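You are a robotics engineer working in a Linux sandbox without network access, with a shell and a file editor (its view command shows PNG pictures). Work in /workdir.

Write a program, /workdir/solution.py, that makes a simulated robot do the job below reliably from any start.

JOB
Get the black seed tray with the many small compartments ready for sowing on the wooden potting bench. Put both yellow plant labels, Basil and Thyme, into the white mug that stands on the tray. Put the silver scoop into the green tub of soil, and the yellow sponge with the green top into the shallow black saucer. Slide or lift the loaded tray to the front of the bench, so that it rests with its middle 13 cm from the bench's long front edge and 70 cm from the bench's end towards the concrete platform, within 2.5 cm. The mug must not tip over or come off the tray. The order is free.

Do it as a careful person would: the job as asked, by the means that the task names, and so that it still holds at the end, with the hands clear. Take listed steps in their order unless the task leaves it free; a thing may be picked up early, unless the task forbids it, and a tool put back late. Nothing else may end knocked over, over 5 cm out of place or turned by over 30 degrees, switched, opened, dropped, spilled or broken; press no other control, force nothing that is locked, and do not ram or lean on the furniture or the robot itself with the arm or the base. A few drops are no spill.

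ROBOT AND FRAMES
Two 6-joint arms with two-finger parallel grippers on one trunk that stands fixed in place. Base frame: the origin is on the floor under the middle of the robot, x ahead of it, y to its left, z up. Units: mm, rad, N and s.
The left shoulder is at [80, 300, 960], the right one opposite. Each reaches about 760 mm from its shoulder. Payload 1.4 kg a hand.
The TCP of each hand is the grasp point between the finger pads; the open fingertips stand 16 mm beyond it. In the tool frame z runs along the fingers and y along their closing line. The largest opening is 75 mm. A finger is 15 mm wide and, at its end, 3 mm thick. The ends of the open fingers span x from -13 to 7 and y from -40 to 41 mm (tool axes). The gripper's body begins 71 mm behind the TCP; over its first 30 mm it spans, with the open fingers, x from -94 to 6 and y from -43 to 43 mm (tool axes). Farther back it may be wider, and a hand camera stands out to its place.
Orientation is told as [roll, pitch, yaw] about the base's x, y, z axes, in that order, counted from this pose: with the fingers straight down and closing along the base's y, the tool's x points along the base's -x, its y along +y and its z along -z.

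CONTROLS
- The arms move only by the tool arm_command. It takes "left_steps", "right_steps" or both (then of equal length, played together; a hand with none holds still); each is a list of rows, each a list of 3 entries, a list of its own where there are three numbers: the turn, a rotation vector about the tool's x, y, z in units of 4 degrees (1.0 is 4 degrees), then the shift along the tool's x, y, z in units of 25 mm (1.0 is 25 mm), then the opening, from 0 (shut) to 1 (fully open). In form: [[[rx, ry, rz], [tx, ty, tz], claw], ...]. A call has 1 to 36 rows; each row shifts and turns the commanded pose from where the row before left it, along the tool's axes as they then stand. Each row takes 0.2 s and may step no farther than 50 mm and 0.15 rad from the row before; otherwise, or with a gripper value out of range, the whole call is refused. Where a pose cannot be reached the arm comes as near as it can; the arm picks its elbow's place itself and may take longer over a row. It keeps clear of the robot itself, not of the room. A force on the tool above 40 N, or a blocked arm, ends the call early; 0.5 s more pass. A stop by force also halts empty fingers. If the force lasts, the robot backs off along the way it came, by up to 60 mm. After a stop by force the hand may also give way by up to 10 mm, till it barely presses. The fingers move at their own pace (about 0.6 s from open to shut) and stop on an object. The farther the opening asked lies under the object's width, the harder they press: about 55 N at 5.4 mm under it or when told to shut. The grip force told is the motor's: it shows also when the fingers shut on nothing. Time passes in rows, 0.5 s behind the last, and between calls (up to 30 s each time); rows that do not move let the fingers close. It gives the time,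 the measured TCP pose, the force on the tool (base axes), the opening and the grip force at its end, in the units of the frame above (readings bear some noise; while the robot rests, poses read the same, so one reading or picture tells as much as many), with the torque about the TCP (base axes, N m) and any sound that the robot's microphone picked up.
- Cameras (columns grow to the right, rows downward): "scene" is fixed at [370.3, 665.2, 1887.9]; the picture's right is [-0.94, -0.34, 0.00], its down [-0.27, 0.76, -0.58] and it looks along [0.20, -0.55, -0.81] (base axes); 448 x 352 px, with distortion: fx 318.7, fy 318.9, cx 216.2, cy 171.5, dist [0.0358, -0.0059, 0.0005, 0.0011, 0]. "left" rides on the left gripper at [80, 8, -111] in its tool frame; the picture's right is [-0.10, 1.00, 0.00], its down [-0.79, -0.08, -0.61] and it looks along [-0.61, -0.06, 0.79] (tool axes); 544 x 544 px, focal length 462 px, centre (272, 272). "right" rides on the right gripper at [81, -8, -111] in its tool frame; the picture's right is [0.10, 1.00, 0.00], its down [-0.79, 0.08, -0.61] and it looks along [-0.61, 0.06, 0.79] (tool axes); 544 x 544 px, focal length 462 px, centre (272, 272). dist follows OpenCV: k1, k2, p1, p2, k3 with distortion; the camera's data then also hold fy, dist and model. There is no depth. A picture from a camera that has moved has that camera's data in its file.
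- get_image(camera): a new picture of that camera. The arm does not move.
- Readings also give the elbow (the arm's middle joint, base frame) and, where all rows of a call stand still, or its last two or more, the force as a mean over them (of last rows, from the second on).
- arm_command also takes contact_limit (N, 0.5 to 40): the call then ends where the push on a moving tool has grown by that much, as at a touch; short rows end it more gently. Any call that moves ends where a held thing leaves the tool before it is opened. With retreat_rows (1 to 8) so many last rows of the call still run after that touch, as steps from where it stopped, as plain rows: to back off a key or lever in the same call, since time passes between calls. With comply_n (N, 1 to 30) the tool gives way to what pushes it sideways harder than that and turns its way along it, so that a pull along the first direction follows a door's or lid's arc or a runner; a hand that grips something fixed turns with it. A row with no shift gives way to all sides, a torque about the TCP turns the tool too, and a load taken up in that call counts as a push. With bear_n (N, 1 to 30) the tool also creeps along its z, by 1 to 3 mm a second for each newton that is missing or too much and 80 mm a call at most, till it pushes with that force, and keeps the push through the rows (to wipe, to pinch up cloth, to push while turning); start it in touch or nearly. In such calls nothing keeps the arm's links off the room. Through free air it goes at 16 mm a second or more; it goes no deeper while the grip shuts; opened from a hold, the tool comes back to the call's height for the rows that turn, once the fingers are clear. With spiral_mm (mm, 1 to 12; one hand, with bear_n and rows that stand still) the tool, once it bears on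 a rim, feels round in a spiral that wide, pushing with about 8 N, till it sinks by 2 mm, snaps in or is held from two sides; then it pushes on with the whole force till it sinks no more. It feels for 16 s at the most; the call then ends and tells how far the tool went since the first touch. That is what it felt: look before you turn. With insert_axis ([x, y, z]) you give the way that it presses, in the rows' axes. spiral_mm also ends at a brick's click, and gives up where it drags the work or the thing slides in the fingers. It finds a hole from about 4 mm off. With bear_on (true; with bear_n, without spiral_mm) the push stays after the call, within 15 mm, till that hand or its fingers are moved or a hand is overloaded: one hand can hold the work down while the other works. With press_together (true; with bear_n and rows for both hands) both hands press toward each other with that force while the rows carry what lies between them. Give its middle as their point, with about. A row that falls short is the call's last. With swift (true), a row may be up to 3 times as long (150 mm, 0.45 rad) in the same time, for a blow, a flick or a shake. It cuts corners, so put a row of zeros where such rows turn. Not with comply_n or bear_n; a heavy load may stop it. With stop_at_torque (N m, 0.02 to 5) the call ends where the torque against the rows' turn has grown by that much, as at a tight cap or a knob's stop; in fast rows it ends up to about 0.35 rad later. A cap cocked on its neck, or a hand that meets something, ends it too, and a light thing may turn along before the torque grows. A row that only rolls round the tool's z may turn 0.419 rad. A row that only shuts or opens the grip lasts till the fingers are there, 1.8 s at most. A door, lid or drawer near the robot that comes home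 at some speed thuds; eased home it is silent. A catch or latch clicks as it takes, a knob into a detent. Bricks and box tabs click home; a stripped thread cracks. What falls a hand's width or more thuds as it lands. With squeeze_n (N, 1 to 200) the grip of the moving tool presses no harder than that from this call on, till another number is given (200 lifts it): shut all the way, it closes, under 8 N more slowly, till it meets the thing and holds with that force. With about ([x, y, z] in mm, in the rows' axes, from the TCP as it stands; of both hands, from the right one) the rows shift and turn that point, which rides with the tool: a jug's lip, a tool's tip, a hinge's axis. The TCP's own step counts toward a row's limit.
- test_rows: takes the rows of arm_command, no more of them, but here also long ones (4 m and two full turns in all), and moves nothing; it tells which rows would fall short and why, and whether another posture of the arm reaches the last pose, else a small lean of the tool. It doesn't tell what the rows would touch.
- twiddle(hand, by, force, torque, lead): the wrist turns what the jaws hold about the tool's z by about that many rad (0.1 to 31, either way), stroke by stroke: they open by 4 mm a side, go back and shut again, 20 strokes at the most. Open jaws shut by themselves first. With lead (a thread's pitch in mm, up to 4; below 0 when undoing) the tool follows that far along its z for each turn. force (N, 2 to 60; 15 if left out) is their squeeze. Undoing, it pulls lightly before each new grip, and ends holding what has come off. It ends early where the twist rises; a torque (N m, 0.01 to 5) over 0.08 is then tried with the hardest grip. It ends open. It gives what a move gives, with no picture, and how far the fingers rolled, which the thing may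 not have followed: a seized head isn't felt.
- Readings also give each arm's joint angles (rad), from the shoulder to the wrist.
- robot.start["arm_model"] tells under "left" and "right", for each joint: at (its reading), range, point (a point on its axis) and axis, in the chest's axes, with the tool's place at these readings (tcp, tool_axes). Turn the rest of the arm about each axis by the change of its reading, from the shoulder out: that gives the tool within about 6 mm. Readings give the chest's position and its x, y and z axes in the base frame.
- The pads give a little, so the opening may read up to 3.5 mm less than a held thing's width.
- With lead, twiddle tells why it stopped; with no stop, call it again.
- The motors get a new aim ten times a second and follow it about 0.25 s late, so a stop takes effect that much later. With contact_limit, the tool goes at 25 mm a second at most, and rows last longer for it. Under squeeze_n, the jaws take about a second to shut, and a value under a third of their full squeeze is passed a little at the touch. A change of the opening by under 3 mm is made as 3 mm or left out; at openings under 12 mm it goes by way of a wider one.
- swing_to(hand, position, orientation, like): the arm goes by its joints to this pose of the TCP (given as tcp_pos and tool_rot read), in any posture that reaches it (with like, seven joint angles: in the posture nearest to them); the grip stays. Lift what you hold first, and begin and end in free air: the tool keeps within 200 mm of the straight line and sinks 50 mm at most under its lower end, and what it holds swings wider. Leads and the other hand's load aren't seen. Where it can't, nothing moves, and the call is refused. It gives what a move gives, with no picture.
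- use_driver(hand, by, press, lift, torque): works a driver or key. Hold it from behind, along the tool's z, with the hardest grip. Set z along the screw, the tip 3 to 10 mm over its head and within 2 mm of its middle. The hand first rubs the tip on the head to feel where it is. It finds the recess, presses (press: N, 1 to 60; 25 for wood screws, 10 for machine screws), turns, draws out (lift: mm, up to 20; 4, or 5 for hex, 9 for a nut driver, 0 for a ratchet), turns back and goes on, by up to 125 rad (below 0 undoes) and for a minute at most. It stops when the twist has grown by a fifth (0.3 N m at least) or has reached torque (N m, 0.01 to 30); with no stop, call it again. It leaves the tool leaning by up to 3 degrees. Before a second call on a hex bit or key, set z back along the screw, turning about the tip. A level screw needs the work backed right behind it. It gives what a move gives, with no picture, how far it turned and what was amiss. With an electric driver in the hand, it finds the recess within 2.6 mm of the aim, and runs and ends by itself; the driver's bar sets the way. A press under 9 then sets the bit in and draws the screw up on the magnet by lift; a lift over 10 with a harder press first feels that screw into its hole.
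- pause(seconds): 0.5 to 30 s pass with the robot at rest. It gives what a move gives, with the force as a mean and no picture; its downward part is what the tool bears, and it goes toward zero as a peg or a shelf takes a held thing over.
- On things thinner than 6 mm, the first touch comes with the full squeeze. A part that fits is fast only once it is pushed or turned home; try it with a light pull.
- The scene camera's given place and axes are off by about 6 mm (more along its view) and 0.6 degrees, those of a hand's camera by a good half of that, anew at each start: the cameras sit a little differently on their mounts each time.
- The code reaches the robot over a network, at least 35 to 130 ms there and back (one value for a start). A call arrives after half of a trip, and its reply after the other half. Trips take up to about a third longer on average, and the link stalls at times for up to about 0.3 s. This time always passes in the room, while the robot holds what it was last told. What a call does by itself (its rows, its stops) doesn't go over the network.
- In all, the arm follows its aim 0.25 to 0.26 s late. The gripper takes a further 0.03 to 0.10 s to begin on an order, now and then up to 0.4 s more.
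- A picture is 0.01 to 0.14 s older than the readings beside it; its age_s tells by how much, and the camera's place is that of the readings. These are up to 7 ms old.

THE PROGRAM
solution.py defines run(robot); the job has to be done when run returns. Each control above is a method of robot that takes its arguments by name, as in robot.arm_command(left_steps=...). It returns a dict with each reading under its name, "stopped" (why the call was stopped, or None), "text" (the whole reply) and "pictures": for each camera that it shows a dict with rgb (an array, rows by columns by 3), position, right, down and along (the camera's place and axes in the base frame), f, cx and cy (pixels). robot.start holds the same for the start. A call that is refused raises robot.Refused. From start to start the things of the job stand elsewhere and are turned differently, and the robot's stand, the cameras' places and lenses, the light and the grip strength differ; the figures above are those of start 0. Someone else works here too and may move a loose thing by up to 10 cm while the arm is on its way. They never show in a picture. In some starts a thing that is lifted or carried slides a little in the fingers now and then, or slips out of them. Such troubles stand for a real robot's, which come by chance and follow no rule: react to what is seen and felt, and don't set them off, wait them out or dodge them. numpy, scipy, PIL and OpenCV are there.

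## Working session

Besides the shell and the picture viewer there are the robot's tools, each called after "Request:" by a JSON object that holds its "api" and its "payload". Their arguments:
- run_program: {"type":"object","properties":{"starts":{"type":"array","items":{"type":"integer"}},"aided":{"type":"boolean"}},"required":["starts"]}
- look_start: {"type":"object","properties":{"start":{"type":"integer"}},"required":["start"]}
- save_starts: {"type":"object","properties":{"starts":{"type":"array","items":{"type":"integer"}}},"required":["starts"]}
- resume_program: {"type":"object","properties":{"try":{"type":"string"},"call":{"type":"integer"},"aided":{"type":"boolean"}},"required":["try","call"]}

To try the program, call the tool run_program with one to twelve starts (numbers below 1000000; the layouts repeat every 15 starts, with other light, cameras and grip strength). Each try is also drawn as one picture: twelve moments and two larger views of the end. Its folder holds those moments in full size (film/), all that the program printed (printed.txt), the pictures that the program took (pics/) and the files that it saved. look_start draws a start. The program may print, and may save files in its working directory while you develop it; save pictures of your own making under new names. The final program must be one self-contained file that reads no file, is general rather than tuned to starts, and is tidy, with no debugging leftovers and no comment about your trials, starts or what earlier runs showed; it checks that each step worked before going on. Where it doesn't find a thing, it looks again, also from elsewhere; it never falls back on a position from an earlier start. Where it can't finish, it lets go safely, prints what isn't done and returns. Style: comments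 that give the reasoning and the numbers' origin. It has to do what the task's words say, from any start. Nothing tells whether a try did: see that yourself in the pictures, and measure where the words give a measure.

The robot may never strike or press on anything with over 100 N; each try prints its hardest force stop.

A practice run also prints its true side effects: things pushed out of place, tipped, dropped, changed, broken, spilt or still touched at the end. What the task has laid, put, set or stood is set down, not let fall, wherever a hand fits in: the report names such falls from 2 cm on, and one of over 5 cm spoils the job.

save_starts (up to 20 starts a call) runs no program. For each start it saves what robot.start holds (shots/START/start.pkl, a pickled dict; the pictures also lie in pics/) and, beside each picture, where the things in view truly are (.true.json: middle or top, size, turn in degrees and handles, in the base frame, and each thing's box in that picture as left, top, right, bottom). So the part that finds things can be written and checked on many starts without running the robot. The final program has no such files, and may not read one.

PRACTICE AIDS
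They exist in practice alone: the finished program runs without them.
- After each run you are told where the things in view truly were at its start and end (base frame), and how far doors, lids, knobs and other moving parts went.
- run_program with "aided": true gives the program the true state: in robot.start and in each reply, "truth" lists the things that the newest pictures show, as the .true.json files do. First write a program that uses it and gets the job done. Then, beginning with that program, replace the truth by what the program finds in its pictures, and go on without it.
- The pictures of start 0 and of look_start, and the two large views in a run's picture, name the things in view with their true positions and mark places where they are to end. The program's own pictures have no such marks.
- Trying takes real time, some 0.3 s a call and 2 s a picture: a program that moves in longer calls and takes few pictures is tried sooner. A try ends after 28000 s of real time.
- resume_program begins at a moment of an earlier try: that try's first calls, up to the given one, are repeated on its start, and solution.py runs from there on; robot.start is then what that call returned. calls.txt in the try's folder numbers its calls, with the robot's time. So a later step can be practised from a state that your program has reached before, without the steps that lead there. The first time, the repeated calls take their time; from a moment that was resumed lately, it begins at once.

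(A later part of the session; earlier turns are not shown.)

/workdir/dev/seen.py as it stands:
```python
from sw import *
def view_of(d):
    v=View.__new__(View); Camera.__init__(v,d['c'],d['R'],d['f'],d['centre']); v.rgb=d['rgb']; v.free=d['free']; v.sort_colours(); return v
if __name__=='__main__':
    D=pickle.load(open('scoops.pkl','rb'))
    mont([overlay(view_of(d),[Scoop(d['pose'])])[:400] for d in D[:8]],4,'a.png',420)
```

```bash
cd /workdir/dev; cat src/e_find.py src/f_plan.py
```

```text
# ---------------------------------------------------------------- finding things

def silhouette(view, things):
    mask = np.zeros(view.free.shape, np.uint8)
    for thing in things:
        for body in thing.bodies():
            hull = cv2.convexHull(np.round(view.project(body) * 16).astype(np.int32))
            if thing.colour == "rim":
                cv2.polylines(mask, [hull], True, 1, 3, shift=4)
            else:
                cv2.fillConvexPoly(mask, hull, 1, shift=4)
    return mask


def evidence(view, kind):
    """For each pixel, 1 if it speaks for this kind of thing, down to -1 if against it."""
    def like(colour):
        return view.likeness[colour].astype(np.float32) / 255

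    if kind is Mug:
        image = like("rim")
    elif kind is Label:              # closed over the lettering
        image = 2 * cv2.morphologyEx(like("yellow"), cv2.MORPH_CLOSE, disc(2)) - 1
    elif kind in (Tray, Saucer):     # their glints, and what is in or over them, say little
        image = like("black") - like("wood") - 0.2 * (like("silver") + like("sponge"))
    elif kind in (Tub, Sponge):      # nor do the soil, or the sheen on the sponge's top
        image = like(kind.colour) - like("wood") - 0.2 * like("metal")
    else:
        image = 2 * like(kind.colour) - 1
    return image * view.free


def seen_share(view, thing):
    """How much of a thing's outline lies in the free part of a picture."""
    return float(view.sample(view.free, np.vstack(thing.bodies())[None]).mean())


def best_views(views, thing, count=5):
    def worth(view):
        return seen_share(view, thing) / np.linalg.norm(view.c - at(thing.xy, thing.z)) * (0.2 + view.located)
    return [view for view in sorted(views, key=worth, reverse=True)[:count] if seen_share(view, thing) > 0.15]


def climb(score, start, steps, finest):
    """Maximises a score by steps along each coordinate, halving them down to a share finest."""
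    best, value, scale = np.array(start, float), score(np.array(start, float)), 1.0
    while scale >= finest:
        before = value
        for k in np.nonzero(steps)[0]:
            for sign in (1, -1):
                trial = best.copy()
                trial[k] += sign * scale * steps[k]
                if (result := score(trial)) > value:
                    best, value = trial, result
                    break
        if value == before:
            scale /= 2
    return best, value


def fit(things, views, step=4.0):
    """Shifts and turns things of one kind till they cover the most evidence; gives that too."""
    kind, z = type(things[0]), things[0].z
    poses, value = np.ravel([thing.pose for thing in things]), 0.0
    steps = np.tile([step, step, step if kind.period else 0], len(things))

    def posed(poses):
        return [kind(pose, z) for pose in poses.reshape(-1, 3)]

    def covered(poses):
        return sum(cv2.sumElems(cv2.copyTo(image, silhouette(view, posed(poses))))[0]
                   for view, image in zip(views, images))

    def on_lines(poses):
        points = kind(poses, z).to_world(kind.lines[1])[None]
        return sum(view.sample(image, points).sum() for view, image in zip(views, images))

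    if kind is not Mug:
        images = [evidence(view, kind) for view in views]
        poses, value = climb(covered, poses, steps, 0.06)
    for sigma in (8, 4, 2) if kind.lines else ():
        images = [blur(view.likeness[kind.lines[0]], sigma) for view in views]
        poses, value = climb(on_lines, poses, steps * sigma / 8, 0.1)
    return posed(poses), value


def agreement(things, views):
    """1 if the things' colour fills their silhouettes and ends there, about 0 for a chance place."""
    inner, outer = [], []
    for view in views:
        image, mask = evidence(view, type(things[0])), silhouette(view, things)
        inner.append(image[(mask & view.free) > 0])
        outer.append(image[(cv2.dilate(mask, disc(12)) - cv2.dilate(mask, disc(3))) & view.free > 0])
    inner, outer = np.concatenate(inner + [[]]), np.concatenate(outer + [[]])
    if min(len(inner), len(outer)) < 150:
        return 0.0
    return float(inner.mean() - outer.mean()) / (1 if isinstance(things[0], Mug) else 2)


def candidates(kind, views, centre, half, taken, count):
    """The places where a kind's ground plan best matches all pictures laid over each other,
    leaving out those that other things have taken."""
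    sample = kind((0, 0, 0))
    points = np.vstack(sample.bodies())
    reach = np.linalg.norm(points[:, :2], axis=1).max() + 15
    step = 2.0 if kind in (Label, Mug) else 4.0
    grid = Grid(centre, np.add(half, reach), step)
    level = grid.points(points[:, 2].mean())
    total, weight = np.zeros(level.shape[:2], np.float32), np.full(level.shape[:2], 1e-3, np.float32)
    for view in views:
        sharp = np.minimum(1e3 * (view.c[2] - BENCH_Z) / np.linalg.norm(level - view.c, axis=2) ** 2, 4) ** 2
        total += view.sample(blur(evidence(view, kind), 1.5), level) * sharp
        weight += view.sample(view.free.astype(np.float32), level) * sharp
    fused = total / (weight + 0.3)
    patch = Grid((0, 0), step * (int(reach / step) + 0.5), step).points(sample.z) + [step / 2, step / 2, 0]
    found, vacant = [], (np.abs(level[..., :2] - centre[:2]) < half).all(2)
    for thing in taken:
        vacant &= thing.outside(level, flat=True) > 0
    for yaw in np.arange(0, kind.period or 1, 8):
        gap = kind((0, 0, yaw)).outside(patch, flat=True)
        if kind is Mug:
            gap = np.abs(np.linalg.norm(patch[..., :2], axis=2) - 43) - 3
        inside, ring = gap < 0, (gap > 2) & (gap < 14)
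        match = vacant * cv2.filter2D(fused, -1, inside / inside.sum() - 0.5 * ring / ring.sum(),
                                      borderType=cv2.BORDER_CONSTANT)
        for row, column in np.argwhere((match == cv2.dilate(match, disc(4))) & (match > 0.6 * match.max())):
            found.append((match[row, column], kind((*grid.to_world((column, row)), yaw))))
    chosen = []
    for _, thing in sorted(found, key=lambda item: -item[0]):
        if all(np.linalg.norm(thing.xy - other.xy) > 12
               or abs(wrap(thing.yaw - other.yaw, kind.period or 1)) > 20 for other in chosen):
            chosen.append(thing)
        if len(chosen) == count:
            break
    return chosen


def find(kind, views, centre, half, taken):
    """The best match of a kind within half of centre, and its agreement."""
    best = None, 0.0
    for guess in candidates(kind, views, centre, half, taken, 4):
        some = best_views(views, guess)
        things = fit([guess], some)[0]
        quality = agreement(things, some)
        if quality > best[1] and (np.abs(things[0].xy - centre[:2]) < np.add(half, 20)).all():
            best = things[0], quality
    return best


def find_labels(views, centre, half, taken, count):
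    """One label, or two that may lie across each other, and their agreement."""
    guesses = candidates(Label, views, centre, half, taken, 3 if count == 1 else 30)
    if not guesses:
        return [], 0.0
    groups = []
    for first in guesses[:4]:
        some = best_views(views, first, 4)
        images = [evidence(view, Label) for view in some]
        masks = {id(guess): [silhouette(view, [guess]) for view in some] for guess in guesses}

        def added(other):
            return sum(image[theirs > mine].sum() for image, theirs, mine
                       in zip(images, masks[id(other)], masks[id(first)]))

        partners = sorted((other for other in guesses if other is not first), key=added, reverse=True)
        groups += [[first]] if count == 1 else [[first, other] for other in partners[:2]]
    some = list({id(view): view for group in groups[:1] for label in group
                 for view in best_views(views, label, 3)}.values())
    labels = max((fit(group, some, 2.0) for group in groups), key=lambda result: result[1], default=[[]])[0]
    return labels, min((agreement(labels, best_views(views, label, 3)) for label in labels), default=0.0)


def filled(vessel, kind, views):
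    """The share of a vessel's mouth that shows a kind's colour, in the pictures that see it best."""
    mouth, rim = vessel.hollow[1::2]
    points = Grid(vessel.xy, mouth, 2.0).points(vessel.z + rim)
    points = points[np.linalg.norm(points[..., :2] - vessel.xy, axis=2) < mouth - 4][None]
    shares = []
    for view in best_views(views, vessel):
        if (seen := view.sample(view.free, points)).mean() > 0.3:
            shares.append(view.sample(view.likeness[kind.colour], points).sum() / 255 / seen.sum())
    note("filled", vessel.name, np.array(shares) * 100)
    return float(np.median(shares)) if shares else 0.0


def find_corner(views):
    """The bench's front corner at the robot's left, as a flat pose whose yaw points to the back.

    Along an edge the light board meets the dark below it: at the board's top, or, where a camera
    looks at that side of it, at its underside."""
    grid = Grid((600, 100), (250, 750), 2.0)
    points, steps = grid.points(BENCH_Z), []
    for axis, inward in ((0, 1), (1, -1)):
        total, seen = 0, 1.0
        for view in views:
            level = points - BOARD * UP * (inward * (points[..., axis:axis + 1] - view.c[axis]) > 0)
            free = cv2.erode(view.sample(view.free, level) * view.resolves(level), disc(3))
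            light = blur(np.log(view.sample(blur(view.rgb[..., 0], 0.8), level) + 12), 1)
            total = total + np.clip(inward * np.gradient(light, axis=1 - axis), -0.08, 0.08) * free
            seen = seen + free
        steps.append((total / seen).astype(np.float32))

    def line_scores(image, points):
        cells = grid.to_cell(points).astype(np.float32)
        return cv2.remap(image, cells[..., 0], cells[..., 1], cv2.INTER_LINEAR).sum(1)

    best = -np.inf, None
    depths, widths = np.arange(370.0, 600), np.arange(430.0, 820)
    for yaw in np.arange(-12, 12.1, 0.25):
        back, left = heading(yaw), heading(yaw + 90)
        front = line_scores(steps[0], depths[:, None, None] * back + np.arange(-600, 600, 4)[:, None] * left)
        along = depths[front.argmax()] + np.arange(0, 300, 4)
        end = line_scores(steps[1], widths[:, None, None] * left + along[:, None] * back)
        if front.max() + end.max() > best[0]:
            corner = depths[front.argmax()] * back + widths[end.argmax()] * left
            best = front.max() + end.max(), at(corner, yaw), min(front.max() / 300, end.max() / 75)
    return best[1:]


def edge_shown(label, other, views):
    """How plainly a label's edge shows where it crosses the other: only the upper one's does."""
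    points = Grid(label.xy, 60, 0.5).points(label.z + 3)
    gap = label.outside(points, flat=True)
    edge = points[(np.abs(gap) < 0.25) & (other.outside(points, flat=True) < -2)]
    if len(edge) < 10:
        return 0.0
    normal = np.stack([label.outside(edge + step, flat=True) - label.outside(edge - step, flat=True)
                       for step in np.eye(3) / 2], -1)
    across = edge[:, None] + normal[:, None] * np.arange(-2.5, 2.6, 0.5)[:, None]
    contrasts = []
    for view in views:
        seen = view.sample(view.free, across).min(1) > 0
        if seen.mean() > 0.5:
            profile = view.sample(blur(view.rgb, 0.5).sum(2), across[seen])
            profile = cv2.blur(profile, (1, 7))
            contrasts.append(np.percentile(profile[:, :5].max(1) - profile[:, 3:].min(1), 35))
    return float(np.mean(contrasts)) if contrasts else 0.0


def fit_held(grip, view, tool):
    """The grip as a picture of the hand shows it. Between flat fingers a thing can only slide along
    them and turn about their closing line; a slide is believed if it explains the picture far better."""
    image = evidence(view, grip.kind)

    def slid(by):
        return grip._replace(pose=compose(grip.pose, (np.array([by[0], 0, by[1]]), turn(1, np.radians(by[2])))))

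    def shown(by):
        return [grip.kind.in_space(slid(by).frame(tool))]

    def score(by):       # where the picture leaves a slide open, it is taken to be small
        return cv2.sumElems(cv2.copyTo(image, silhouette(view, shown(by))))[0] - 40 * np.abs(by).sum()

    by = max((climb(score, (0, 0, angle), np.full(3, 4.0), 0.1) for angle in (0, -20, 20)),
             key=lambda result: result[1])[0]
    before, after = (agreement(shown(each), [view]) for each in (np.zeros(3), by))
    note("hold", view.opening, by, before, after)
    return slid(by) if after > max(grip.kind.enough, before + 0.12) else grip


# ---------------------------------------------------------------- planning

# The functions of this part give (cost, option) pairs; a cost of 1 is about a degree off the best.

def label_grips(label, others, side):
    """A flat label can only be pinched by its edges, with the fingertips on the bench: across the
    stem, along the head beside the stem, or across the head. The last grip of the list serves when
    the head points at the robot, and takes the label into the mug head first."""
    azimuth = bearing(at(label.xy, 0) - SWIVEL[side])
    for yaw, place, opening, width, cost in ((0, (0, 0), 26, 11, 10), (90, (35, -19), 48, 35.5, 0),
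                                             (-90, (35, 19), 48, 35.5, 0), (0, (39, 0), 75, 62, 15),
                                             (180, (-36, 0), 26, 11, 70)):
        # The wrist is softest in the arm's plane: fingers far apart in it may miss the 2 mm edge.
        cost += 0.8 * width * abs(np.sin(np.radians(label.yaw + yaw - azimuth)))
        for tilt in range(-15, 46, 5):
            R = attitude(yaw, tilt)
            corners = np.array([[-8, 0, 15.5], [6, 0, 15.5]]) @ R.T
            touch = corners[corners[:, 2].argmin()] if abs(tilt) > 5 else corners.mean(0)
            grip = Grip(Label, (at(place, -corners[:, 2].min()) - at(touch, 0), R), opening, width)
            # The fingers' way over the bench should not cross the other label.
            p, R = grip.tool(label.frame())
            way = p + np.array([(x, sign * y / 2, 15) for x in (-8, 6) for sign in (1, -1)
                                for y in (width + 2, (width + opening) / 2, opening + 6)]) @ R.T
            crowded = any((other.outside(way, flat=True) < 1).any() for other in others)
            yield cost + abs(tilt) + 150 * crowded, grip


def label_places(grip, mug, side, second):
    """Where a label may be let go. It leans away from the robot, and settles that way; so the
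    first goes in further back and the second in front of it."""
    head_first = grip.pose[1][0, 0] > 0.5
    azimuth = bearing(at(mug.xy, 0) - SWIVEL[side])
    for yaw, steep, gap in itertools.product(range(-45, 46, 15), range(60, 91, 5), (5, 15, 25, 35, 45)):
        R = turn(2, np.radians(azimuth + yaw)) @ turn(1, -np.radians(steep))
        run = (75 - gap) / np.tan(np.radians(steep))         # from its foot to the rim's height
        ahead = (-6 if second else 2) - 0.25 * run if head_first else (-13 if second else 2) - 0.5 * run
        foot = at(mug.xy, mug.z + Mug.hollow[2] + gap) + ahead * heading(azimuth + yaw)
        yield abs(steep - 75) + abs(yaw) / 3 + 0.7 * gap, (foot + 52.5 * R[:, 0], R @ turn(2, np.pi * head_first))


def sponge_grips():
    """Across its width. Being soft and light, it gives way to fingers that stand a little askew."""
    for flip, tilt, roll, askew, back in itertools.product((0, 180), range(0, 56, 5), (0, -10, 10),
                                                           (0, -10, 10), (0, 12, 24)):
        R = turn(2, np.radians(flip + askew)) @ turn(0, np.radians(roll)) @ attitude(0, tilt)
        yield (abs(tilt - 35) + 2 * abs(roll) + 3 * abs(askew) + back,
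               Grip(Sponge, (at(-back * heading(flip), 21 + abs(roll) / 2), R), 75, 60))


def sponge_places(grip, saucer, side):
    square = bearing(at(saucer.xy, 0) - SWIVEL[side]) - bearing(-grip.pose[1][:, 0])
    for yaw in range(-60, 61, 10):
        yield abs(yaw), (at(saucer.xy, saucer.z + Saucer.hollow[2]), turn(2, np.radians(square + yaw)))


def scoop_grips():
    """Across the handle. That is round, so the hand may lean to either side of it."""
    for flip, tilt, roll, u in itertools.product((0, 180), range(-20, 51, 10), range(-40, 41, 10), (45, 60, 75)):
        R = turn(1, -SCOOP_RISE) @ turn(0, np.radians(roll)) @ attitude(flip, tilt)
        yield (abs(tilt - 15) / 3 + abs(roll) / 2 + (u - 45) / 2,
               Grip(Scoop, (np.array([u, 0, 15.5 + u * SCOOP_RISE]) - 3 * R[:, 2], R), 46, 18))


def scoop_places(tub):
    """The scoop is longer than the tub is wide: its tip stands on the soil, 60 mm from the middle,
    and its handle lies on the opposite rim, or comes to lie there."""
    for yaw, pitch, roll in itertools.product(range(0, 360, 15), (24, 28, 32), (0, -12, 12, -24, 24)):
        R = turn(2, np.radians(yaw)) @ turn(1, -np.radians(pitch)) @ turn(0, np.radians(roll))
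        tip = at(tub.xy, tub.z + Tub.hollow[2]) - 60 * heading(yaw)
        yield 3 * (pitch - 24) + abs(roll), (tip + 109 * R[:, 0], R)


def tray_grips(tray, mug, way):
    """On a rib or the rim, with the fingertips 14 mm deep in the cells beside it. The tray follows
    best if the pull goes through the middle of its weight, most of which is the mug's."""
    across = np.cross(UP, way) / np.linalg.norm(way)
    cells_u, cells_v = (Tray.ribs_u[1:] + Tray.ribs_u[:-1]) / 2, (Tray.ribs_v[1:] + Tray.ribs_v[:-1]) / 2
    ribs = [(u, v, yaw) for u in cells_u for v in Tray.ribs_v for yaw in (0, 180)]
    ribs += [(u, v, yaw) for u in Tray.ribs_u for v in cells_v for yaw in (90, -90)]
    for (u, v, yaw), tilt in itertools.product(ribs, range(0, 51, 5)):
        R = attitude(yaw, tilt)
        lever = (tray.to_world([u, v, 0]) - at((tray.xy + 2 * mug.xy) / 3, 0)) @ across
        yield (abs(lever) + abs(tilt - 25) / 2,
               Grip(Tray, (np.array([u, v, 38]) - 15 * R[:, 2] + tilt / 10 * heading(yaw), R), 32, 10))
```

```bash
cd /workdir/dev; cat src/g_job.py
```

```text
# ---------------------------------------------------------------- the job

# Poses of the left hand (x, y, z, yaw, tilt, spin) whose pictures overlap and together cover the
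# bench as far as the arm reaches; the right hand takes their mirror images. The spun ones look
# down more steeply, and the middle ones see the same grain as the other hand.
SWEEP = [(380, 510, 1075, 32, 22, 0), (430, 350, 1075, 8, 22, 0), (420, 180, 1075, -16, 22, 0),
         (400, 30, 1075, -25, 26, 0), (420, -80, 1070, -42, 44, 20), (430, -50, 1080, -43, 40, 100),
         (490, 130, 1090, -22, 35, 100), (510, 330, 1090, 4, 35, 100), (470, 500, 1090, 26, 35, 90),
         (500, 400, 1090, 13, 35, -100), (500, 210, 1090, -12, 35, -100)]
# Later sweeps go higher, over what has been put in mug and tub, and look from a little elsewhere.
SWEEP_SHIFTS = [0, (-15, 0, 25, 0, 5, 0), (-20, 20, 25, 3, 5, 0), (-25, -15, 25, -3, 6, 0)]
PARKED = (330, 400, 1060, 20, 18, 0)
HOVER = 60                       # how far a hand stands back from its grip to look at the thing
SOME = 0.03                      # share of a vessel's mouth from which a thing shows in it
TRAY_GOAL = (130, -700, 0)       # from the bench's corner, as the job gives it


def own_pose(hand, place, shift=0):
    sign = 1 if hand.side == "left" else -1
    x, y, z, yaw, tilt, spin = np.add(place, shift)
    return hand.to_true((np.array([x, sign * y, z], float), attitude(sign * yaw, tilt, sign * spin)))


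class Job:
    def __init__(self, robot):
        self.hands = self.right, self.left = Hand(robot, "right"), Hand(robot, "left")
        self.things, self.corner = {}, None
        self.under = []          # the second label, while things[Label] is the upper one
        self.in_mug = 0
        self.shifts = itertools.chain(SWEEP_SHIFTS[:1], itertools.cycle(SWEEP_SHIFTS[1:]))

    def other(self, hand):
        return self.left if hand is self.right else self.right

    def obstacles(self, *but):
        roomy = {Mug: FullMug, Tub: Tub if Scoop in self.things else FullTub}
        found = [roomy.get(kind, kind)(thing.pose)
                 for kind, thing in self.things.items() if kind not in (Label, *but)]
        return found + ([] if self.corner is None else [Backdrop(self.corner)])

    def go(self, hand, pose, near=None, step=32):
        """Travels clear of everything; near is a kind that is given only the room it really takes."""
        other = self.other(hand)
        obstacles = self.obstacles(near) + ([self.things[near]] if near else [])
        hand.travel(pose, obstacles + [Arm(other, other.pose())], step)

    def park(self, hand):
        if distance(hand.pose(), own_pose(hand, PARKED))[0] > 20:
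            self.go(hand, own_pose(hand, PARKED))

    def rise(self, hand):
        """Straight up, out of whatever the hand is in and above the tub's rim."""
        pose, balls, obstacles = hand.pose(), hand.balls(), self.obstacles()
        for lift in range(0, 160, 10):
            if room(shifted(pose, (lift - 85) * UP), balls, []) > 10 < room(shifted(pose, lift * UP), balls, obstacles):
                break
        if lift:
            hand.move(shifted(pose, lift * UP), step=12)

    def let_go(self, hand):
        opening, hand.held = hand.held.opening, None
        hand.grip(opening)
        hand.advance(shifted(backed_off(hand.pose(), 50), 25 * UP), step=10)
        hand.grip(75, rest=2)

    def clear_hands(self):
        """Puts back what a hand still holds, and parks both."""
        for hand in self.hands:
            if hand.held:
                self.rise(hand)
                self.go(hand, shifted(hand.taken_at, 45 * UP), step=22)
                hand.settle(shifted(hand.taken_at, 15 * UP))
                hand.advance(shifted(hand.taken_at, -5 * UP), step=4)
                self.let_go(hand)
            elif hand.claw == 0:         # it may be shut on the tray
                hand.grip(hand.opening + 20)
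            self.rise(hand)
        for hand in sorted(self.hands, key=lambda hand: distance(hand.pose(), own_pose(hand, PARKED))[0]):
            self.park(hand)
            if hand.astray():
                hand.aim = hand.reading()
                self.park(hand)
            if hand.claw < 1:
                hand.grip(75)

    # ------------------------------------------------------------ looking

    def survey_bench(self):
        """Finds everything afresh, and gives the pictures."""
        survey, shift = Survey(), next(self.shifts)
        self.things, self.under, self.corner = {}, [], None
        for hand in self.hands:
            hand.survey, hand.bias = survey, np.zeros(3)
        for hand in self.hands:
            for place in SWEEP:
                hand.travel(own_pose(hand, place, shift), [])
                hand.look()
            hand.travel(own_pose(hand, PARKED), [])
            survey.calibrate_mount(hand.side)
        survey.anchor()
        views = list(survey.views)
        corner, sharpness = find_corner(views)
        note("corner", corner, sharpness, sum(view.located for view in views))
        if sharpness < 0.015:            # a true edge gives twice that or more
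            raise Failed("the bench's corner was not found")
        self.corner, survey.front = corner, corner[0] + 25
        self.locate_all(views)
        return views

    def locate_all(self, views):
        centre, half = Thing(self.corner).to_world([190, -620, 0]), (185, 580)
        for kind in (Tray, Mug, Tub, Sponge, Saucer, Scoop, Brush):
            self.locate(kind, views, centre, half)
        if Mug in self.things:
            self.in_mug = max(self.in_mug, 1) if filled(self.things[Mug], Label, views) > SOME else 0
        self.locate(Label, views, centre, half)

    def need(self, *kinds):
        for kind in kinds:
            if kind not in self.things:
                raise Failed(f"the {kind.name} was not found")

    def locate(self, kind, views, centre, half):
        """Finds a thing afresh, or forgets it; tells which."""
        self.things.pop(kind, None)
        taken = [self.things[other] for other in (Tray, Tub) if other in self.things and kind is not Mug]
        if kind is not Label:
            thing, quality = find(kind, views, centre, half, taken)
            note(kind.name, thing and thing.pose, quality)
            if quality > kind.enough:
                self.things[kind] = thing
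            return kind in self.things
        self.under = []
        for view in views if Sponge in self.things else ():      # it is yellow too
            view.hide(placed(Sponge.balls + [0, 0, 0, 6], self.things[Sponge].frame()))
        for count in range(max(1, 2 - self.in_mug), 0, -1):
            labels, quality = find_labels(views, centre, half, taken, count)
            note("labels", [label.pose for label in labels], quality)
            if quality > Label.enough:
                some = best_views(views, labels[0], 3)
                if count == 2 and edge_shown(*labels, some) < edge_shown(*labels[::-1], some):
                    labels.reverse()
                self.things[Label], *self.under = labels
                self.in_mug = min(self.in_mug, 2 - count)
                return True
        return False

    def viewpoint(self, hand, point, arms, turned=None):
        """A pose, clear of the other arm, whose camera has a point in the free part of its picture,
        from near and steep above, and with the hand spun about as asked."""
        sight = MOUNT_AXES[hand.side] @ [0, -0.29, 0.957]            # the ray to row 130
        azimuth, options = bearing(point - SWIVEL[hand.side]), []
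        for yaw, tilt, spin, away in itertools.product(range(-60, 61, 20), range(0, 85, 7),
                                                       range(-100, 101, 25), (380, 450, 520)):
            R = attitude(azimuth + yaw, tilt, spin)
            p = point - R @ (away * sight + MOUNT_PLACE[hand.side])
            cost = np.degrees(np.arccos(-(R @ sight)[2])) + away / 10
            if p[0] > 280:
                options.append((cost + (0 if turned is None else 0.15 * abs(spin - turned)), (p, R)))
        balls, obstacles = hand.balls(), self.obstacles()
        return cheapest(options, hand.strain, lambda pose: tight(room(pose, balls, obstacles), 30, 31),
                        lambda pose: tight(min(Arm(hand, pose).gap(arm) for arm in arms), 40, 80))[1]

    def look(self, hand):
        other, hidden = self.other(hand), np.zeros((0, 4))
        if hand.held:
            hidden = placed(hand.held.load(), hand.pose())
        return hand.look(np.vstack([hidden, Arm(other, other.pose()).balls]))

    def search(self, hand, kind):
        """Looks for a thing from three sides, as far round its last place as it may have been moved."""
        old, other, views = self.things[kind], self.other(hand), []
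        for shift, turned in (((-50, 0, 0), 0), ((20, 60, 0), -100), ((20, -60, 0), 100)):
            pose = self.viewpoint(hand, at(old.xy, old.z) + shift, [Arm(other, other.pose())], turned)
            if pose is not None:
                self.go(hand, pose)
                views.append(self.look(hand))
        for each in (Tray, Mug) if kind in (Tray, Mug) else (kind,):
            if not self.locate(each, views, self.things[each].xy, 140):
                raise Failed(f"the {each.name} is not where it was")

    def seen_again(self, hand, kind, within):
        """A thing as a new picture shows it, if that is still where it was."""
        old, view = self.things[kind], self.look(hand)
        if kind is Scoop:
            view.hide(placed(Handle.blade, old.frame()))
            note("confirm handle", agreement([Handle(old.pose)], [view]))
            return old if agreement([Handle(old.pose)], [view]) > Handle.still else None
        before = [old] + (self.under if kind is Label else [])
        after = fit(before, [view], 2.0)[0]
        quality = agreement(after, [view])
        note("confirm", kind.name, after[0].pose - old.pose, agreement(before, [view]), quality, view.located)
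        if quality > kind.still and np.linalg.norm(after[0].xy - old.xy) < within:
            return after[0]
        # Where only a short piece of its outline shows, the fit may wander without gaining anything.
        return old if agreement(before, [view]) > max(kind.still, 0.85 * quality) else None

    # ------------------------------------------------------------ taking and putting

    def taking(self, hand, grip, thing):
        """The surcharge on a grip for the reach and the room that it needs."""
        pose, kind = grip.tool(thing.frame()), grip.kind
        if (cost := hand.strain(pose, backed_off(pose, HOVER))) < np.inf:
            cost += tight(room(pose, hand_balls(grip.opening), self.obstacles(kind), bench=False), 2, 12)
            cost += tight(room(pose, BODY, self.obstacles(kind) + [thing]), 4, 12)
        return cost

    def placing(self, hand, grip, vessel, frames):
        """The cost of the best of the given places in a vessel, and the tool's poses in and above it."""
        balls, load = hand_balls(grip.opening), grip.load()
        obstacles = self.obstacles(grip.kind, type(vessel)) + [vessel]

        def poses(frame):
            inside = grip.tool(frame)
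            lowest = (inside[0][2] + load[:, :3] @ inside[1][2] - load[:, 3]).min()
            return inside, shifted(inside, (vessel.z + vessel.hollow[3] + 20 - lowest) * UP)

        return cheapest([(cost, poses(frame)) for cost, frame in frames], lambda way: hand.strain(*way),
                        lambda way: tight(room(way[0], balls, obstacles), 2, 8),
                        lambda way: tight(room(shifted(way[0], 10 * UP), load, [vessel]), 2, 8))

    def take(self, plan):
        """Shuts a hand on a thing; plan() gives the hand and the grip for where it now lies."""
        for _ in range(4):
            hand, grip = plan()
            kind = grip.kind
            note("plan", hand.side, kind.name, grip.pose[0], np.degrees(Rotation.from_matrix(grip.pose[1] @ FINGERS_DOWN).as_euler("yxz")))
            self.go(hand, backed_off(grip.tool(self.things[kind].frame()), HOVER))
            if thing := self.seen_again(hand, kind, 12):
                self.things[kind] = thing
                pose = grip.tool(thing.frame())
                over = shifted(pose, kind.clear * UP)
                hand.grip(grip.opening, rest=1)
                hand.move(over)
                hand.settle(over)
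                hand.advance(shifted(pose, -kind.press * UP), step=4)
                state(hand, "touch")
                hand.level() if kind.press else hand.settle(pose, 3.0, 2)
                state(hand, "down")
                if self.seen_again(hand, kind, 8):
                    hand.grip(0, rest=8, squeeze_n=kind.squeeze)
                    state(hand, "shut")
                    if abs(hand.opening - grip.width) < kind.give:
                        return hand, grip
                    hand.grip(grip.opening)
                hand.move(over, step=6)
                hand.move(backed_off(pose, HOVER))
            hand.grip(75, rest=2)
            self.park(self.other(hand))
            self.search(hand, kind)
        raise Failed(f"the {kind.name} could not be gripped")

    def drag(self, hand, kind, grip_cost):
        """Draws a flat thing that no grip can take to a better place, under the shut fingertips."""
        thing, obstacles = self.things[kind], self.obstacles(kind)
        touch = thing.to_world(kind.top)
        azimuth = bearing(touch - SWIVEL[hand.side])

        def press(way):
            options = []
            for yaw, tilt in itertools.product((0, -20, 20), range(10, 56, 5)):
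                R = attitude(azimuth + yaw, tilt)
                start = touch - R @ [6, 0, 15.5], R
                options.append((abs(yaw) / 4 + tilt / 5, (start, shifted(start, way))))
            return cheapest(options, lambda poses: hand.strain(*poses, backed_off(poses[0], HOVER)),
                            lambda poses: tight(min(room(pose, hand_balls(0), obstacles, bench=False)
                                                    for pose in straight(*poses, 20) + [poses[0]]), 2, 10))

        def free(way):
            now = room(thing.frame(), kind.balls, obstacles, bench=False)
            frames = straight(thing.frame(), shifted(thing.frame(), way), 15)
            depth = (placed(kind.balls, frames[-1])[:, :3] - at(self.corner, 0)) @ heading(self.corner[2])
            gap = min(room(frame, kind.balls, obstacles, bench=False) for frame in frames)
            return tight(depth.min(), 15, 35) + tight(gap, min(now - 1, 5), 6)

        ways = [(length / 6, length * heading(yaw)) for length in (40, 80, 120, 160) for yaw in range(0, 360, 20)]
        way = cheapest(ways, free, lambda way: press(way)[0], lambda way: grip_cost(kind(thing.pose + way)))[1]
        if way is None:
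            raise Failed(f"the {kind.name} is out of reach")
        start, end = press(way)[1]
        note("drag", kind.name, way, np.degrees(np.arccos(-start[1][2, 2])))
        self.go(hand, backed_off(start, HOVER))
        if self.seen_again(hand, kind, 8):
            hand.grip(0, squeeze_n=10)
            hand.move(shifted(start, 12 * UP))
            hand.settle(shifted(start, 12 * UP))
            hand.advance(shifted(start, -10 * UP), step=4)
            state(hand, "pressed")
            hand.advance(shifted(hand.pose(), way), step=6)
            state(hand, "dragged")
            hand.move(shifted(end, 40 * UP), step=8)
            hand.grip(75)
            self.things[kind] = kind(thing.pose + way)
        self.search(hand, kind)

    def check_hold(self, hand, by_sight=True):
        """Makes sure that the hand still holds its thing, and sees whether that has slid."""
        grip = hand.held
        hand.follow([], rest=1)
        if abs(hand.opening - grip.width) > grip.kind.give:
            hand.held = None
            raise Failed(f"the {grip.kind.name} slipped out")
        if by_sight and grip.kind is not Scoop:      # its blade fills the picture and has no outline there
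            view = hand.look()
            hand.held = fit_held(grip, view, hand.survey.tool_of(view))

    def put(self, hand, eye, kind, vessel, grips, places):
        """Takes a thing and lets it go in a vessel, on which the camera of the hand eye keeps watch."""
        self.need(kind, vessel)
        known = {}

        def placing(grip):
            key = grip.pose[0].tobytes(), grip.pose[1].tobytes()
            if key not in known:
                known[key] = self.placing(hand, grip, self.things[vessel], places(grip))
            return known[key]

        def best_grip(thing):
            return cheapest(grips(thing), lambda grip: self.taking(hand, grip, thing), lambda grip: placing(grip)[0])

        def plan():
            for dragged in itertools.count():
                if grip := best_grip(self.things[kind])[1]:
                    break
                if dragged == 3 or kind is Scoop:
                    raise Failed(f"no grip takes the {kind.name} into the {vessel.name}")
                self.drag(hand, kind, lambda thing: best_grip(thing)[0])
            if eye is not hand:
                pose = grip.tool(self.things[kind].frame())
                arms = [Arm(hand, pose) for pose in (hand.pose(), pose, backed_off(pose, HOVER), *placing(grip)[1])]
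                post = self.viewpoint(eye, self.things[vessel].to_world([0, 0, vessel.hollow[3]]), arms)
                if post is None:
                    raise Failed(f"the {vessel.name} cannot be watched")
                self.go(eye, post)
            return hand, grip

        hand.held = grip = self.take(plan)[1]
        hand.taken_at = grip.tool(self.things.pop(kind).frame())
        hand.move(shifted(hand.taken_at, 45 * UP), step=6)
        self.check_hold(hand)
        poses = placing(hand.held)[1] or placing(grip)[1]
        self.go(hand, poses[1], vessel, step=22)
        self.check_hold(hand)
        if not self.seen_again(eye, vessel, 10):
            raise Failed(f"the {vessel.name} is not where it was")
        inside, above = placing(hand.held)[1] or poses
        hand.settle(above)
        state(hand, "above")
        check(self, "above", hand, vessel)
        hand.advance(shifted(inside, 15 * UP), step=8)
        hand.settle(shifted(inside, 15 * UP))
        hand.advance(shifted(inside, -kind.seat * UP), step=4)
        self.check_hold(hand, by_sight=False)
        state(hand, "inside")
        self.let_go(hand)
        shown = filled(self.things[vessel], kind, [self.look(eye)])
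        check(self, "released", hand, vessel)
        if shown < SOME:
            raise Failed(f"the {kind.name} does not show in the {vessel.name}")

    # ------------------------------------------------------------ the steps

    def put_labels(self):
        for _ in range(max(1, 2 - self.in_mug)):
            self.put(self.right, self.left, Label, Mug, lambda label: label_grips(label, self.under, "right"),
                     lambda grip: label_places(grip, self.things[Mug], "right", self.in_mug))
            self.in_mug += 1
            if self.under:
                self.things[Label] = self.under.pop()

    def put_sponge(self):
        self.put(self.right, self.right, Sponge, Saucer, lambda _: sponge_grips(),
                 lambda grip: sponge_places(grip, self.things[Saucer], "right"))

    def put_scoop(self):
        self.put(self.left, self.right, Scoop, Tub, lambda _: scoop_grips(), lambda _: scoop_places(self.things[Tub]))

    def tray_way(self):
        return at(Thing(self.corner).to_world(TRAY_GOAL)[:2] - self.things[Tray].xy, 0)

    def plan_slide(self):
        tray, way = self.things[Tray], self.tray_way()

        def arriving(option):
            hand, grip = option
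            end = shifted(grip.tool(tray.frame()), way)
            return (hand.strain(end, backed_off(end, HOVER))
                    + tight(room(end, hand_balls(grip.opening), self.obstacles(Tray, Mug)), 5, 15))

        options = [(cost, (hand, grip)) for cost, grip in tray_grips(tray, self.things[Mug], way)
                   for hand in self.hands]
        option = cheapest(options, lambda option: self.taking(*option, tray), arriving)[1]
        if option is None:
            raise Failed("the tray is out of reach")
        return option

    def slide_tray(self):
        self.need(Tray, Mug)
        hand, grip = self.take(self.plan_slide)
        way = self.tray_way()
        end = shifted(grip.tool(self.things[Tray].frame()), way)
        for _ in range(3):               # the tool trails by the tray's friction
            missing = at(end[0] - hand.pose()[0], 0)
            if np.linalg.norm(missing) > 3:
                hand.advance(shifted(hand.pose(), missing), step=7)
        state(hand, "slid")
        hand.relax()
        state(hand, "relaxed")
        for kind in (Tray, Mug):
            self.things[kind] = kind(self.things[kind].pose + way)
        hand.grip(grip.opening)
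        hand.move(shifted(end, 25 * UP), step=6)
        hand.move(backed_off(end, HOVER))
        hand.grip(75, rest=2)
        self.search(hand, Tray)
        note("tray way", self.tray_way())

    def undone(self, views):
        """The steps that a survey shows still to be done, each with what is amiss."""
        things = self.things

        def lies_in(kind, vessel):
            return kind not in things and vessel in things and filled(things[vessel], kind, views) > SOME

        def near(a, b, within):
            return a in things and b in things and np.linalg.norm(things[a].xy - things[b].xy) < within

        checks = [(self.put_labels, lies_in(Label, Mug) and self.in_mug == 2, "the labels are not both in the mug"),
                  (self.put_sponge, near(Sponge, Saucer, 25), "the sponge is not in the saucer"),
                  (self.put_scoop, lies_in(Scoop, Tub), "the scoop is not in the tub"),
                  (self.slide_tray, near(Tray, Mug, 120) and np.linalg.norm(self.tray_way()) < 12,
                   "the tray with the mug is not in its place")]
        return {step: amiss for step, done, amiss in checks if not done}


def run(robot):
    """Looks the bench over and does what is undone; again after any trouble, and to check the end."""
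    job, tries = Job(robot), collections.Counter()
    undone = {None: "the bench could not be looked over"}
    for _ in range(12):
        try:
            job.clear_hands()
            undone = job.undone(job.survey_bench())
            steps = [step for step in undone if tries[step] < 4]
            if not steps:
                break
            for step in steps:
                tries[step] += 1
                step()
                job.clear_hands()
        except Failed as reason:
            print(f"Looking again, as {reason}.")
    try:
        job.clear_hands()
    except Failed as reason:
        print(f"The hands are not clear, as {reason}.")
    print(f"Not done: {'; '.join(undone.values())}." if undone else "The job is done.")
```

```bash
cd /workdir/dev; cat reg.py; echo ------; cat sw.py; echo ------; cat t18.py; echo ------; cat t16.py; echo -----; cat tr.py; ls sw | wc -l; ls ../runs | tr '\n' ' '; df -h /workdir | tail -1; du -sh ../runs sw
```

```text
# regression of the finding over the cached sweeps
from sw import *
NM={Saucer:'black pot saucer',Tub:'green soil tub',Scoop:'soil scoop',Tray:'seed tray',Mug:'enamel mug',Brush:'hand brush',Sponge:'sponge'}
def job_on(S):
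    j=Job.__new__(Job); j.things={}; j.under=[]; j.in_mug=0; j.corner,sh=find_corner(S.views); return j
def report(name):
    S,T=get(name); j=job_on(S); Q={}
    def note(*a):
        if a[0]!='filled': Q[a[0]]=a[-1]
    sol.note=note; t=time.time(); j.locate_all(S.views)
    off=j.things[Tray].xy-T['seed tray'][0]['centre'][:2] if Tray in j.things else 0; out=[]
    for k,nm in NM.items():
        q=Q[k.name]; x=T.get(nm,[None])[0]
        if k not in j.things: out.append('%s -%.2f%s'%(k.name[:3],q,'' if k is Scoop and x['centre'][2]>930 else '!!')); continue
        d=np.linalg.norm(j.things[k].xy-off-x['centre'][:2]+[16*(k is Mug),0]) if x else 0
        dy=wrap(j.things[k].yaw-x['yaw']) if k is Scoop else 0
        out.append('%s %.2f%s'%(k.name[:3],q,'(%.0f,%.0f)!!'%(d,dy) if d>14 or abs(dy)>6 else ''))
    L=([j.things[Label]]+j.under) if Label in j.things else []; TL=[x for x in T['plant label'] if x['centre'][2]<920]
    err=[round(min([np.linalg.norm(l.xy-off-x['centre'][:2]) for x in TL]+[999])) for l in L]
    print(name[9:],*out,'L%d/%d %.2f'%(len(L),len(TL),Q['labels']),err,'mug',j.in_mug,'!!' if len(L)!=len(TL) or max(err+[0])>10 else '',flush=True)
if __name__=='__main__':
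    names=sorted(os.path.basename(f)[:-4] for f in glob.glob('sw/*%s*.pkl'%(sys.argv[3] if len(sys.argv)>3 else '')))
    for n in names[int(sys.argv[1])::int(sys.argv[2])]: report(n)
------
# sweeps of a run, rebuilt offline and cached (light: no likeness)
from replay import *
import sol,glob,os
sol.note=lambda *a:None
def sweeps(run):
    """index ranges of complete sweeps in a log"""
    P=list(pictures(glob.glob(f'../runs/{run}*/log.pkl')[0])); out=[]; i=0
    while i+22<=len(P):
        if all(P[i+k][0]=='right' for k in range(11)) and all(P[i+11+k][0]=='left' for k in range(11)) and P[i][2]['right_tcp_pos'][2]>1050 and P[i][2]['right_tcp_pos'][1]<-470:
            out.append(P[i:i+22]); i+=22
        else: i+=1
    return out
def build(P):
    S=Survey()
    for k,(side,pic,r,_) in enumerate(P):
        S.add(View(pic,side,rd(r,side),r[side+'_opening']),np.zeros((0,4)))
        if k in (10,21): S.calibrate_mount(side)
    return S
def cache(run,which=None):
    os.makedirs('sw',exist_ok=True)
    for n,P in enumerate(sweeps(run)):
        f=f'sw/{run}_{n}.pkl'
        if os.path.exists(f) or (which and n not in which): continue
        S=build(P); truth={}
        for x in P:
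            t=x[3]; t=t['things'] if isinstance(t,dict) else (t or []); d={}
            for y in t: d.setdefault(y['name'],[]).append(y)
            for k,v in d.items():
                if len(v)>=len(truth.get(k,[])): truth[k]=v
        for v in S.views: v.likeness=None; v.descriptors=None
        S.pairs=[]
        pickle.dump((S,truth),open(f,'wb'))
def get(name):
    S,truth=pickle.load(open(f'sw/{name}.pkl','rb'))
    for v in S.views: v.sort_colours()
    return S,truth
def overlay(v,things,col=(255,0,0)):
    im=v.rgb.copy()
    for th in things:
        m=silhouette(v,[th]); cs,_=cv2.findContours(m,cv2.RETR_LIST,cv2.CHAIN_APPROX_NONE); cv2.drawContours(im,cs,-1,col,1)
    return im
if __name__=='__main__':
    for r in sys.argv[1:]: cache(r)
------
from reg import *
names=[n for n in sorted(os.path.basename(f)[:-4] for f in glob.glob('sw/*.pkl'))][int(sys.argv[1])::2]
ev0=sol.evidence
def more(view,lo,hi):
    r,g,b=blur(view.rgb,0.8).transpose(2,0,1); return None
for n in names:
    S,T=get(n); x=T['soil scoop'][0]; j=job_on(S); c,h=Thing(j.corner).to_world([190,-620,0]),(185,580)
    for k in (Tray,Tub): j.locate(k,S.views,c,h)
    f=filled(j.things[Tub],Scoop,S.views); off=j.things[Tub].xy-T['green soil tub'][0]['centre'][:2]
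    if x['centre'][2]>930: print(n[9:],'in tub %.2f'%f); continue
    out=[]; tr=Scoop((*(x['centre'][:2]+off),x['yaw']))
    for w in (1,0.5,0.25):
        sol.evidence=lambda v,k:((1+w)*np.minimum(v.likeness['silver'].astype(np.float32)/255*(1 if w==1 else 1.5),1)-w)*v.free
        th,q=find(Scoop,S.views,c,h,[j.things[Tray],j.things[Tub]])
        d=(th.to_world([65,0,0])-tr.to_world([65,0,0]))@tr.axes
        out.append('%4.0f %4.0f %4.0f q%.2f'%(d[0],d[1],wrap(th.yaw-tr.yaw),q*2/(1+w)))
    sol.evidence=ev0
    print(n[9:],'%.2f'%f,' | '.join(out),flush=True)
------
# close looks of all runs: how the fit and the agreement behave, unmoved and with the expectation shifted
from seen import *
import glob,sol
kind=getattr(sol,sys.argv[1]); rows=[]
for f in sorted(glob.glob('../runs/01[3-9]*/seen.pkl')+glob.glob('../runs/02*/seen.pkl')):
    D=[d for d in pickle.load(open(f,'rb')) if d['kind']==kind.__name__][:4]; out=[]
    for d in D:
        v=view_of(d); b=[kind(d['pose'])]+([Label(u) for u in d['under']] if kind is Label else []); a=fit(b,[v],2.0)[0]
        out.append('%.0f %.2f/%.2f'%(np.linalg.norm(a[0].xy-b[0].xy),agreement(b,[v]),agreement(a,[v])))
    print(f[8:19],' | '.join(out))
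-----
# usage: tr.py run... : short report of a run
import sys,glob,re
for r in sys.argv[1:]:
  for d in sorted(glob.glob(f'../runs/{r}*')):
    L=open(d+'/debug.txt').read().splitlines()
    print('==',d[8:])
    for l in L:
        if re.match(r'(Looking|Not done|The |Traceback|drag |\w*Error)',l): print('  ',l[:160])
49
007_start15 007_start16 007_start17 007_start18 007_start19 007_start20 007_start21 007_start22 008_start23 008_start24 008_start25 008_start26 008_start27 008_start28 008_start29 009_start15 009_start18 010_start17 010_start19 011_start17 011_start19 012_start17 012_start19 013_start17 013_start19 013_start20 014_start30 014_start31 014_start32 014_start33 014_start34 015_start35 015_start36 015_start37 015_start38 015_start39 015_start40 015_start41 015_start42 015_start43 015_start44 /dev/vda        252G  6.4G   75G   8% /
3.7G	../runs
1.3G	sw
```

```bash
cd /workdir/runs; ls 015_start35; for s in 35 36 41; do echo == $s; cat 015_start$s/printed.txt; grep -n -i "left the tool\|slip" 015_start$s/calls.txt | head; done; head -c 1500 015_start35/calls.txt; echo; sed -n 1,60p 015_start35/debug.txt | cut -c1-220
```

```text
calls.txt
debug.txt
film
film.png
log.pkl
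pics
printed.txt
seen.pkl
solution.py
== 35
Looking again, as the right arm was stopped: stopped in row 25 (right hand): the held thing left the tool; the commanded pose is now the measured one.
Looking again, as the sponge could not be gripped.
Looking again, as the sponge could not be gripped.
Looking again, as the sponge could not be gripped.
Looking again, as the sponge could not be gripped.
Not done: the sponge is not in the saucer.
== 36
Looking again, as the right arm was stopped: stopped in row 10 (right hand): the held thing left the tool; the commanded pose is now the measured one.
== 41
Looking again, as the right arm was stopped: stopped in row 6 (right hand): the held thing left the tool; the commanded pose is now the measured one.
Looking again, as the label is out of reach.
Looking again, as the label is out of reach.
Looking again, as the label was not found.
Not done: the labels are not both in the mug.
1 2.8 s arm_command
2 5.5 s arm_command
3 8.2 s arm_command
4 11.0 s arm_command
5 13.8 s arm_command
6 13.8 s get_image
7 16.9 s arm_command
8 16.9 s get_image
9 20.1 s arm_command
10 20.1 s get_image
11 22.8 s arm_command
12 22.9 s get_image
13 25.6 s arm_command
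14 25.6 s get_image
15 29.8 s arm_command
16 29.9 s get_image
17 32.5 s arm_command
18 32.6 s get_image
19 35.7 s arm_command
20 35.8 s get_image
21 38.9 s arm_command
22 38.9 s get_image
23 47.1 s arm_command
24 48.0 s arm_command
25 48.1 s get_image
26 51.2 s arm_command
27 51.3 s get_image
28 56.5 s arm_command
29 59.3 s arm_command
30 59.4 s get_image
31 62.4 s arm_command
32 62.4 s get_image
33 65.5 s arm_command
34 65.5 s get_image
35 68.3 s arm_command
36 68.3 s get_image
37 71.0 s arm_command
38 71.0 s get_image
39 75.4 s arm_command
40 75.4 s get_image
41 78.2 s arm_command
42 78.3 s get_image
43 81.4 s arm_command
44 81.4 s get_image
45 84.5 s arm_command
46 84.5 s get_image
47 92.8 s arm_command
48 93.7 s arm_command
49 93.8 s get_image
50 96.8 s arm_command
51 96.8 s get_image
52 102.1 s arm_command
53 120.1 s arm_command
54 122.2 s arm_command
55 129.6 s arm_command
56 129.6 s get_image
57 130.7 s arm_command
58 132.2 s arm_command
59 133.4 s arm_command
60 134.5 s arm_command
61 136.7 s arm_command
62 137.8 s arm_command
63 138.9 s arm_command
64 139.0 s get_image
65 142.4 s arm_command
66 144.8 s arm_command
67 145.5 s arm_command
68 145.5 s get_image
69 153.8 s arm_command
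70 157.3 s arm_command
71 
corner [461.7 611.   -1. ] 0.032883417 21
tray [588.4  92.7   5.2] 0.83
mug [571.1  48.2   0. ] 0.47
tub [663.1 414.3   0. ] 0.82
sponge [ 604.  -204.6   77.5] 0.94
saucer [ 623.4 -357.9    0. ] 0.92
scoop [502.4 381.6  89.8] 0.71
brush [ 524.9 -567.2   89. ] 0.72
labels [array([ 500.7, -200.5,   96.6]), array([ 508.4, -176.6,   88.5])] 0.97
plan right label [39.3  0.  16.6] [-20.   0.  -0.]
confirm label [-0.5  1.5  0.2] 0.95 0.96 True
touch t 136.7 true [ 510.1 -136.4  896.5] read-aim [-0.2 -1.7  2. ] [ 0.   0.1 -0.2] roll -0.9 F [6.1, 1.6, 3.3] open 75.1 0.1 None []
down t 138.9 true [ 510.9 -136.8  896.9] read-aim [ 0.6 -2.1  2.6] [-0.1 -0.7 -0.2] roll -0.1 F [-6.6, -2.3, -1.7] open 75.1 0.1 None []
confirm label [0.1 0.1 0.2] 0.87 0.87 True
shut t 142.4 true [ 511.8 -134.3  897.6] read-aim [ 0.7 -1.7  3. ] [-0.2 -0.3  0.1] roll 0.2 F [-3.0, -0.8, -0.5] open 61.3 14.2 None []
hold 61.3 [ -5.5  -4.  -29.5] 0.37 0.54
hold 61.0 [ 0.  -1.  -3.5] 0.72 0.75
confirm mug [-0.4  0.   0. ] 0.29 0.29 True
above t 162.2 true [ 572.3   48.  1120.1] read-aim [ 0.6 -3.  -1.4] [-0.   0.2 -0.1] roll 0.1 F [1.3, -0.6, 0.1] open 61.0 13.9 None []
  above truth [(array([  3.,   1., 201.]), 75, [1030.0, 1132.0]), (array([ -65., -250.,    1.]), 0, [880.0, 882.0])] believed [  3.7   5.  197.8]
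inside t 169.1 true [ 571.    48.2 1031.1] read-aim [ 0.6 -1.5  7.2] [ 0.3 -0.4 -0.2] roll 0.1 F [0.3, 0.6, 2.1] open 61.0 13.7 None []
filled mug [17.9]
  released truth [(array([-1., -3., 96.]), 52, [934.0, 1019.0]), (array([ -65., -250.,    1.]), 0, [880.0, 882.0])] believed None
plan right label [35.  15.8 16.3] [-10.   0. -90.]
confirm label [ 0.  -0.1  0. ] 0.97 0.97 True
touch t 190.7 true [ 480.7 -168.2  894.2] read-aim [ 1.1  1.4 14.2] [ 0.5 -0.8  0.2] roll 0.2 F [1.9, 1.9, 5.5] open 48.3 0.1 None []
down t 190.7 true [ 480.7 -168.2  894.2] read-aim [ 1.1  1.4 14.2] [ 0.5 -0.8  0.2] roll 0.2 F [1.9, 1.9, 5.5] open 48.3 0.1 None []
confirm label [ 0.  -0.4 -0.1] 0.95 0.96 True
shut t 194.1 true [ 481.9 -169.   894.7] read-aim [ 1.4  1.3 14.3] [ 0.7 -1.1  0.2] roll 0.2 F [-0.3, 0.2, 4.7] open 35.1 14.1 None []
hold 35.1 [ 1. -1.  1.] 0.86 0.88
Looking again, as the right arm was stopped: stopped in row 25 (right hand): the held thing left the tool; the commanded pose is now the measured one.
corner [462.7 611.   -1. ] 0.03280993 21
tray [589.4  92.3 185.2] 0.82
mug [571.8  47.7   0. ] 0.45
tub [664.9 414.8   0. ] 0.81
sponge [ 604.7 -205.1   78. ] 0.79
saucer [ 623.1 -359.5    0. ] 0.94
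scoop [502.9 381.8  89. ] 0.78
brush [ 524.4 -564.2   89. ] 0.73
labels [array([ 597.6, -141.4,   30.5])] 0.78
drag label [-30.6  25.7   0. ] 35.0
confirm label [0.  0.  0.1] 0.81 0.81 True
pressed t 356.0 true [ 627.4 -125.1  896.6] read-aim [ 8.8  1.8 15.2] [ 1.  -2.7  0.3] roll 0.1 F [8.1, 2.3, 4.9] open 0.8 0.1 None []
dragged t 358.3 true [ 603.9 -103.8  896.8] read-aim [15.9 -2.6 15.6] [ 0.7 -3.9 -0.5] roll -0.5 F [6.7, 0.8, 3.7] open 0.8 0.0 None []
labels [array([ 574.2, -119.5,   31.5])] 0.98
plan right label [-1.1  0.  16.6] [-25.   0.  -0.]
confirm label [0.1 0.  0. ] 0.97 0.97 True
touch t 405.7 true [ 576.8 -119.2  895.6] read-aim [ 1.1 -1.1 13.9] [ 0.7 -1.   0.5] roll 0.0 F [4.8, 1.5, 6.3] open 27.0 0.1 None []
down t 405.7 true [ 576.8 -119.2  895.6] read-aim [ 1.1 -1.1 13.9] [ 0.7 -1.   0.5] roll 0.0 F [4.8, 1.5, 6.3] open 27.0 0.1 None []
confirm label [0.2 0.1 0. ] 0.95 0.96 True
shut t 409.3 true [ 576.5 -117.9  895.6] read-aim [ 0.5 -0.  13.6] [ 1.  -0.9  0.5] roll 0.3 F [2.9, 0.8, 4.8] open 10.3 10.8 None []
hold 10.3 [-2.   0.5  0. ] 0.74 0.87
hold 10.3 [ 0.   0.  -0.5] 0.91 0.92
confirm mug [ 0.1 -0.1  0. ] 0.31 0.31 True
above t 426.9 true [ 562.7   29.1 1085.7] read-aim [-2.3 -2.2  7. ] [ 0.1 -0.6  0.2] roll -0.1 F [-0.9, -1.3, 1.6] open 10.3 10.9 None []
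  above truth [(array([-1., -3., 96.]), 52, [934.0, 1019.0]), (array([ -6.,  -5., 200.]), 74, [1029.0, 1131.0])] believed [ -2.1  -4.  200.4]
inside t 432.4 true [ 562.7   30.7 1033.6] read-aim [-1.  -1.6  7.9] [ 0.3 -1.1  0.4] roll -0.1 F [1.6, 0.1, 2.1] open 10.3 11.6 None []
filled mug [21.3]
  released truth [(array([ 0., -2., 97.]), 53, [934.0, 1020.0]), (array([-1., -5., 97.]), 54, [933.0, 1021.0])] believed None
plan right sponge [ 0.  0. 26.] [-35. -10.  -0.]grep: 015_start36/calls.txt: No such file or directory
```

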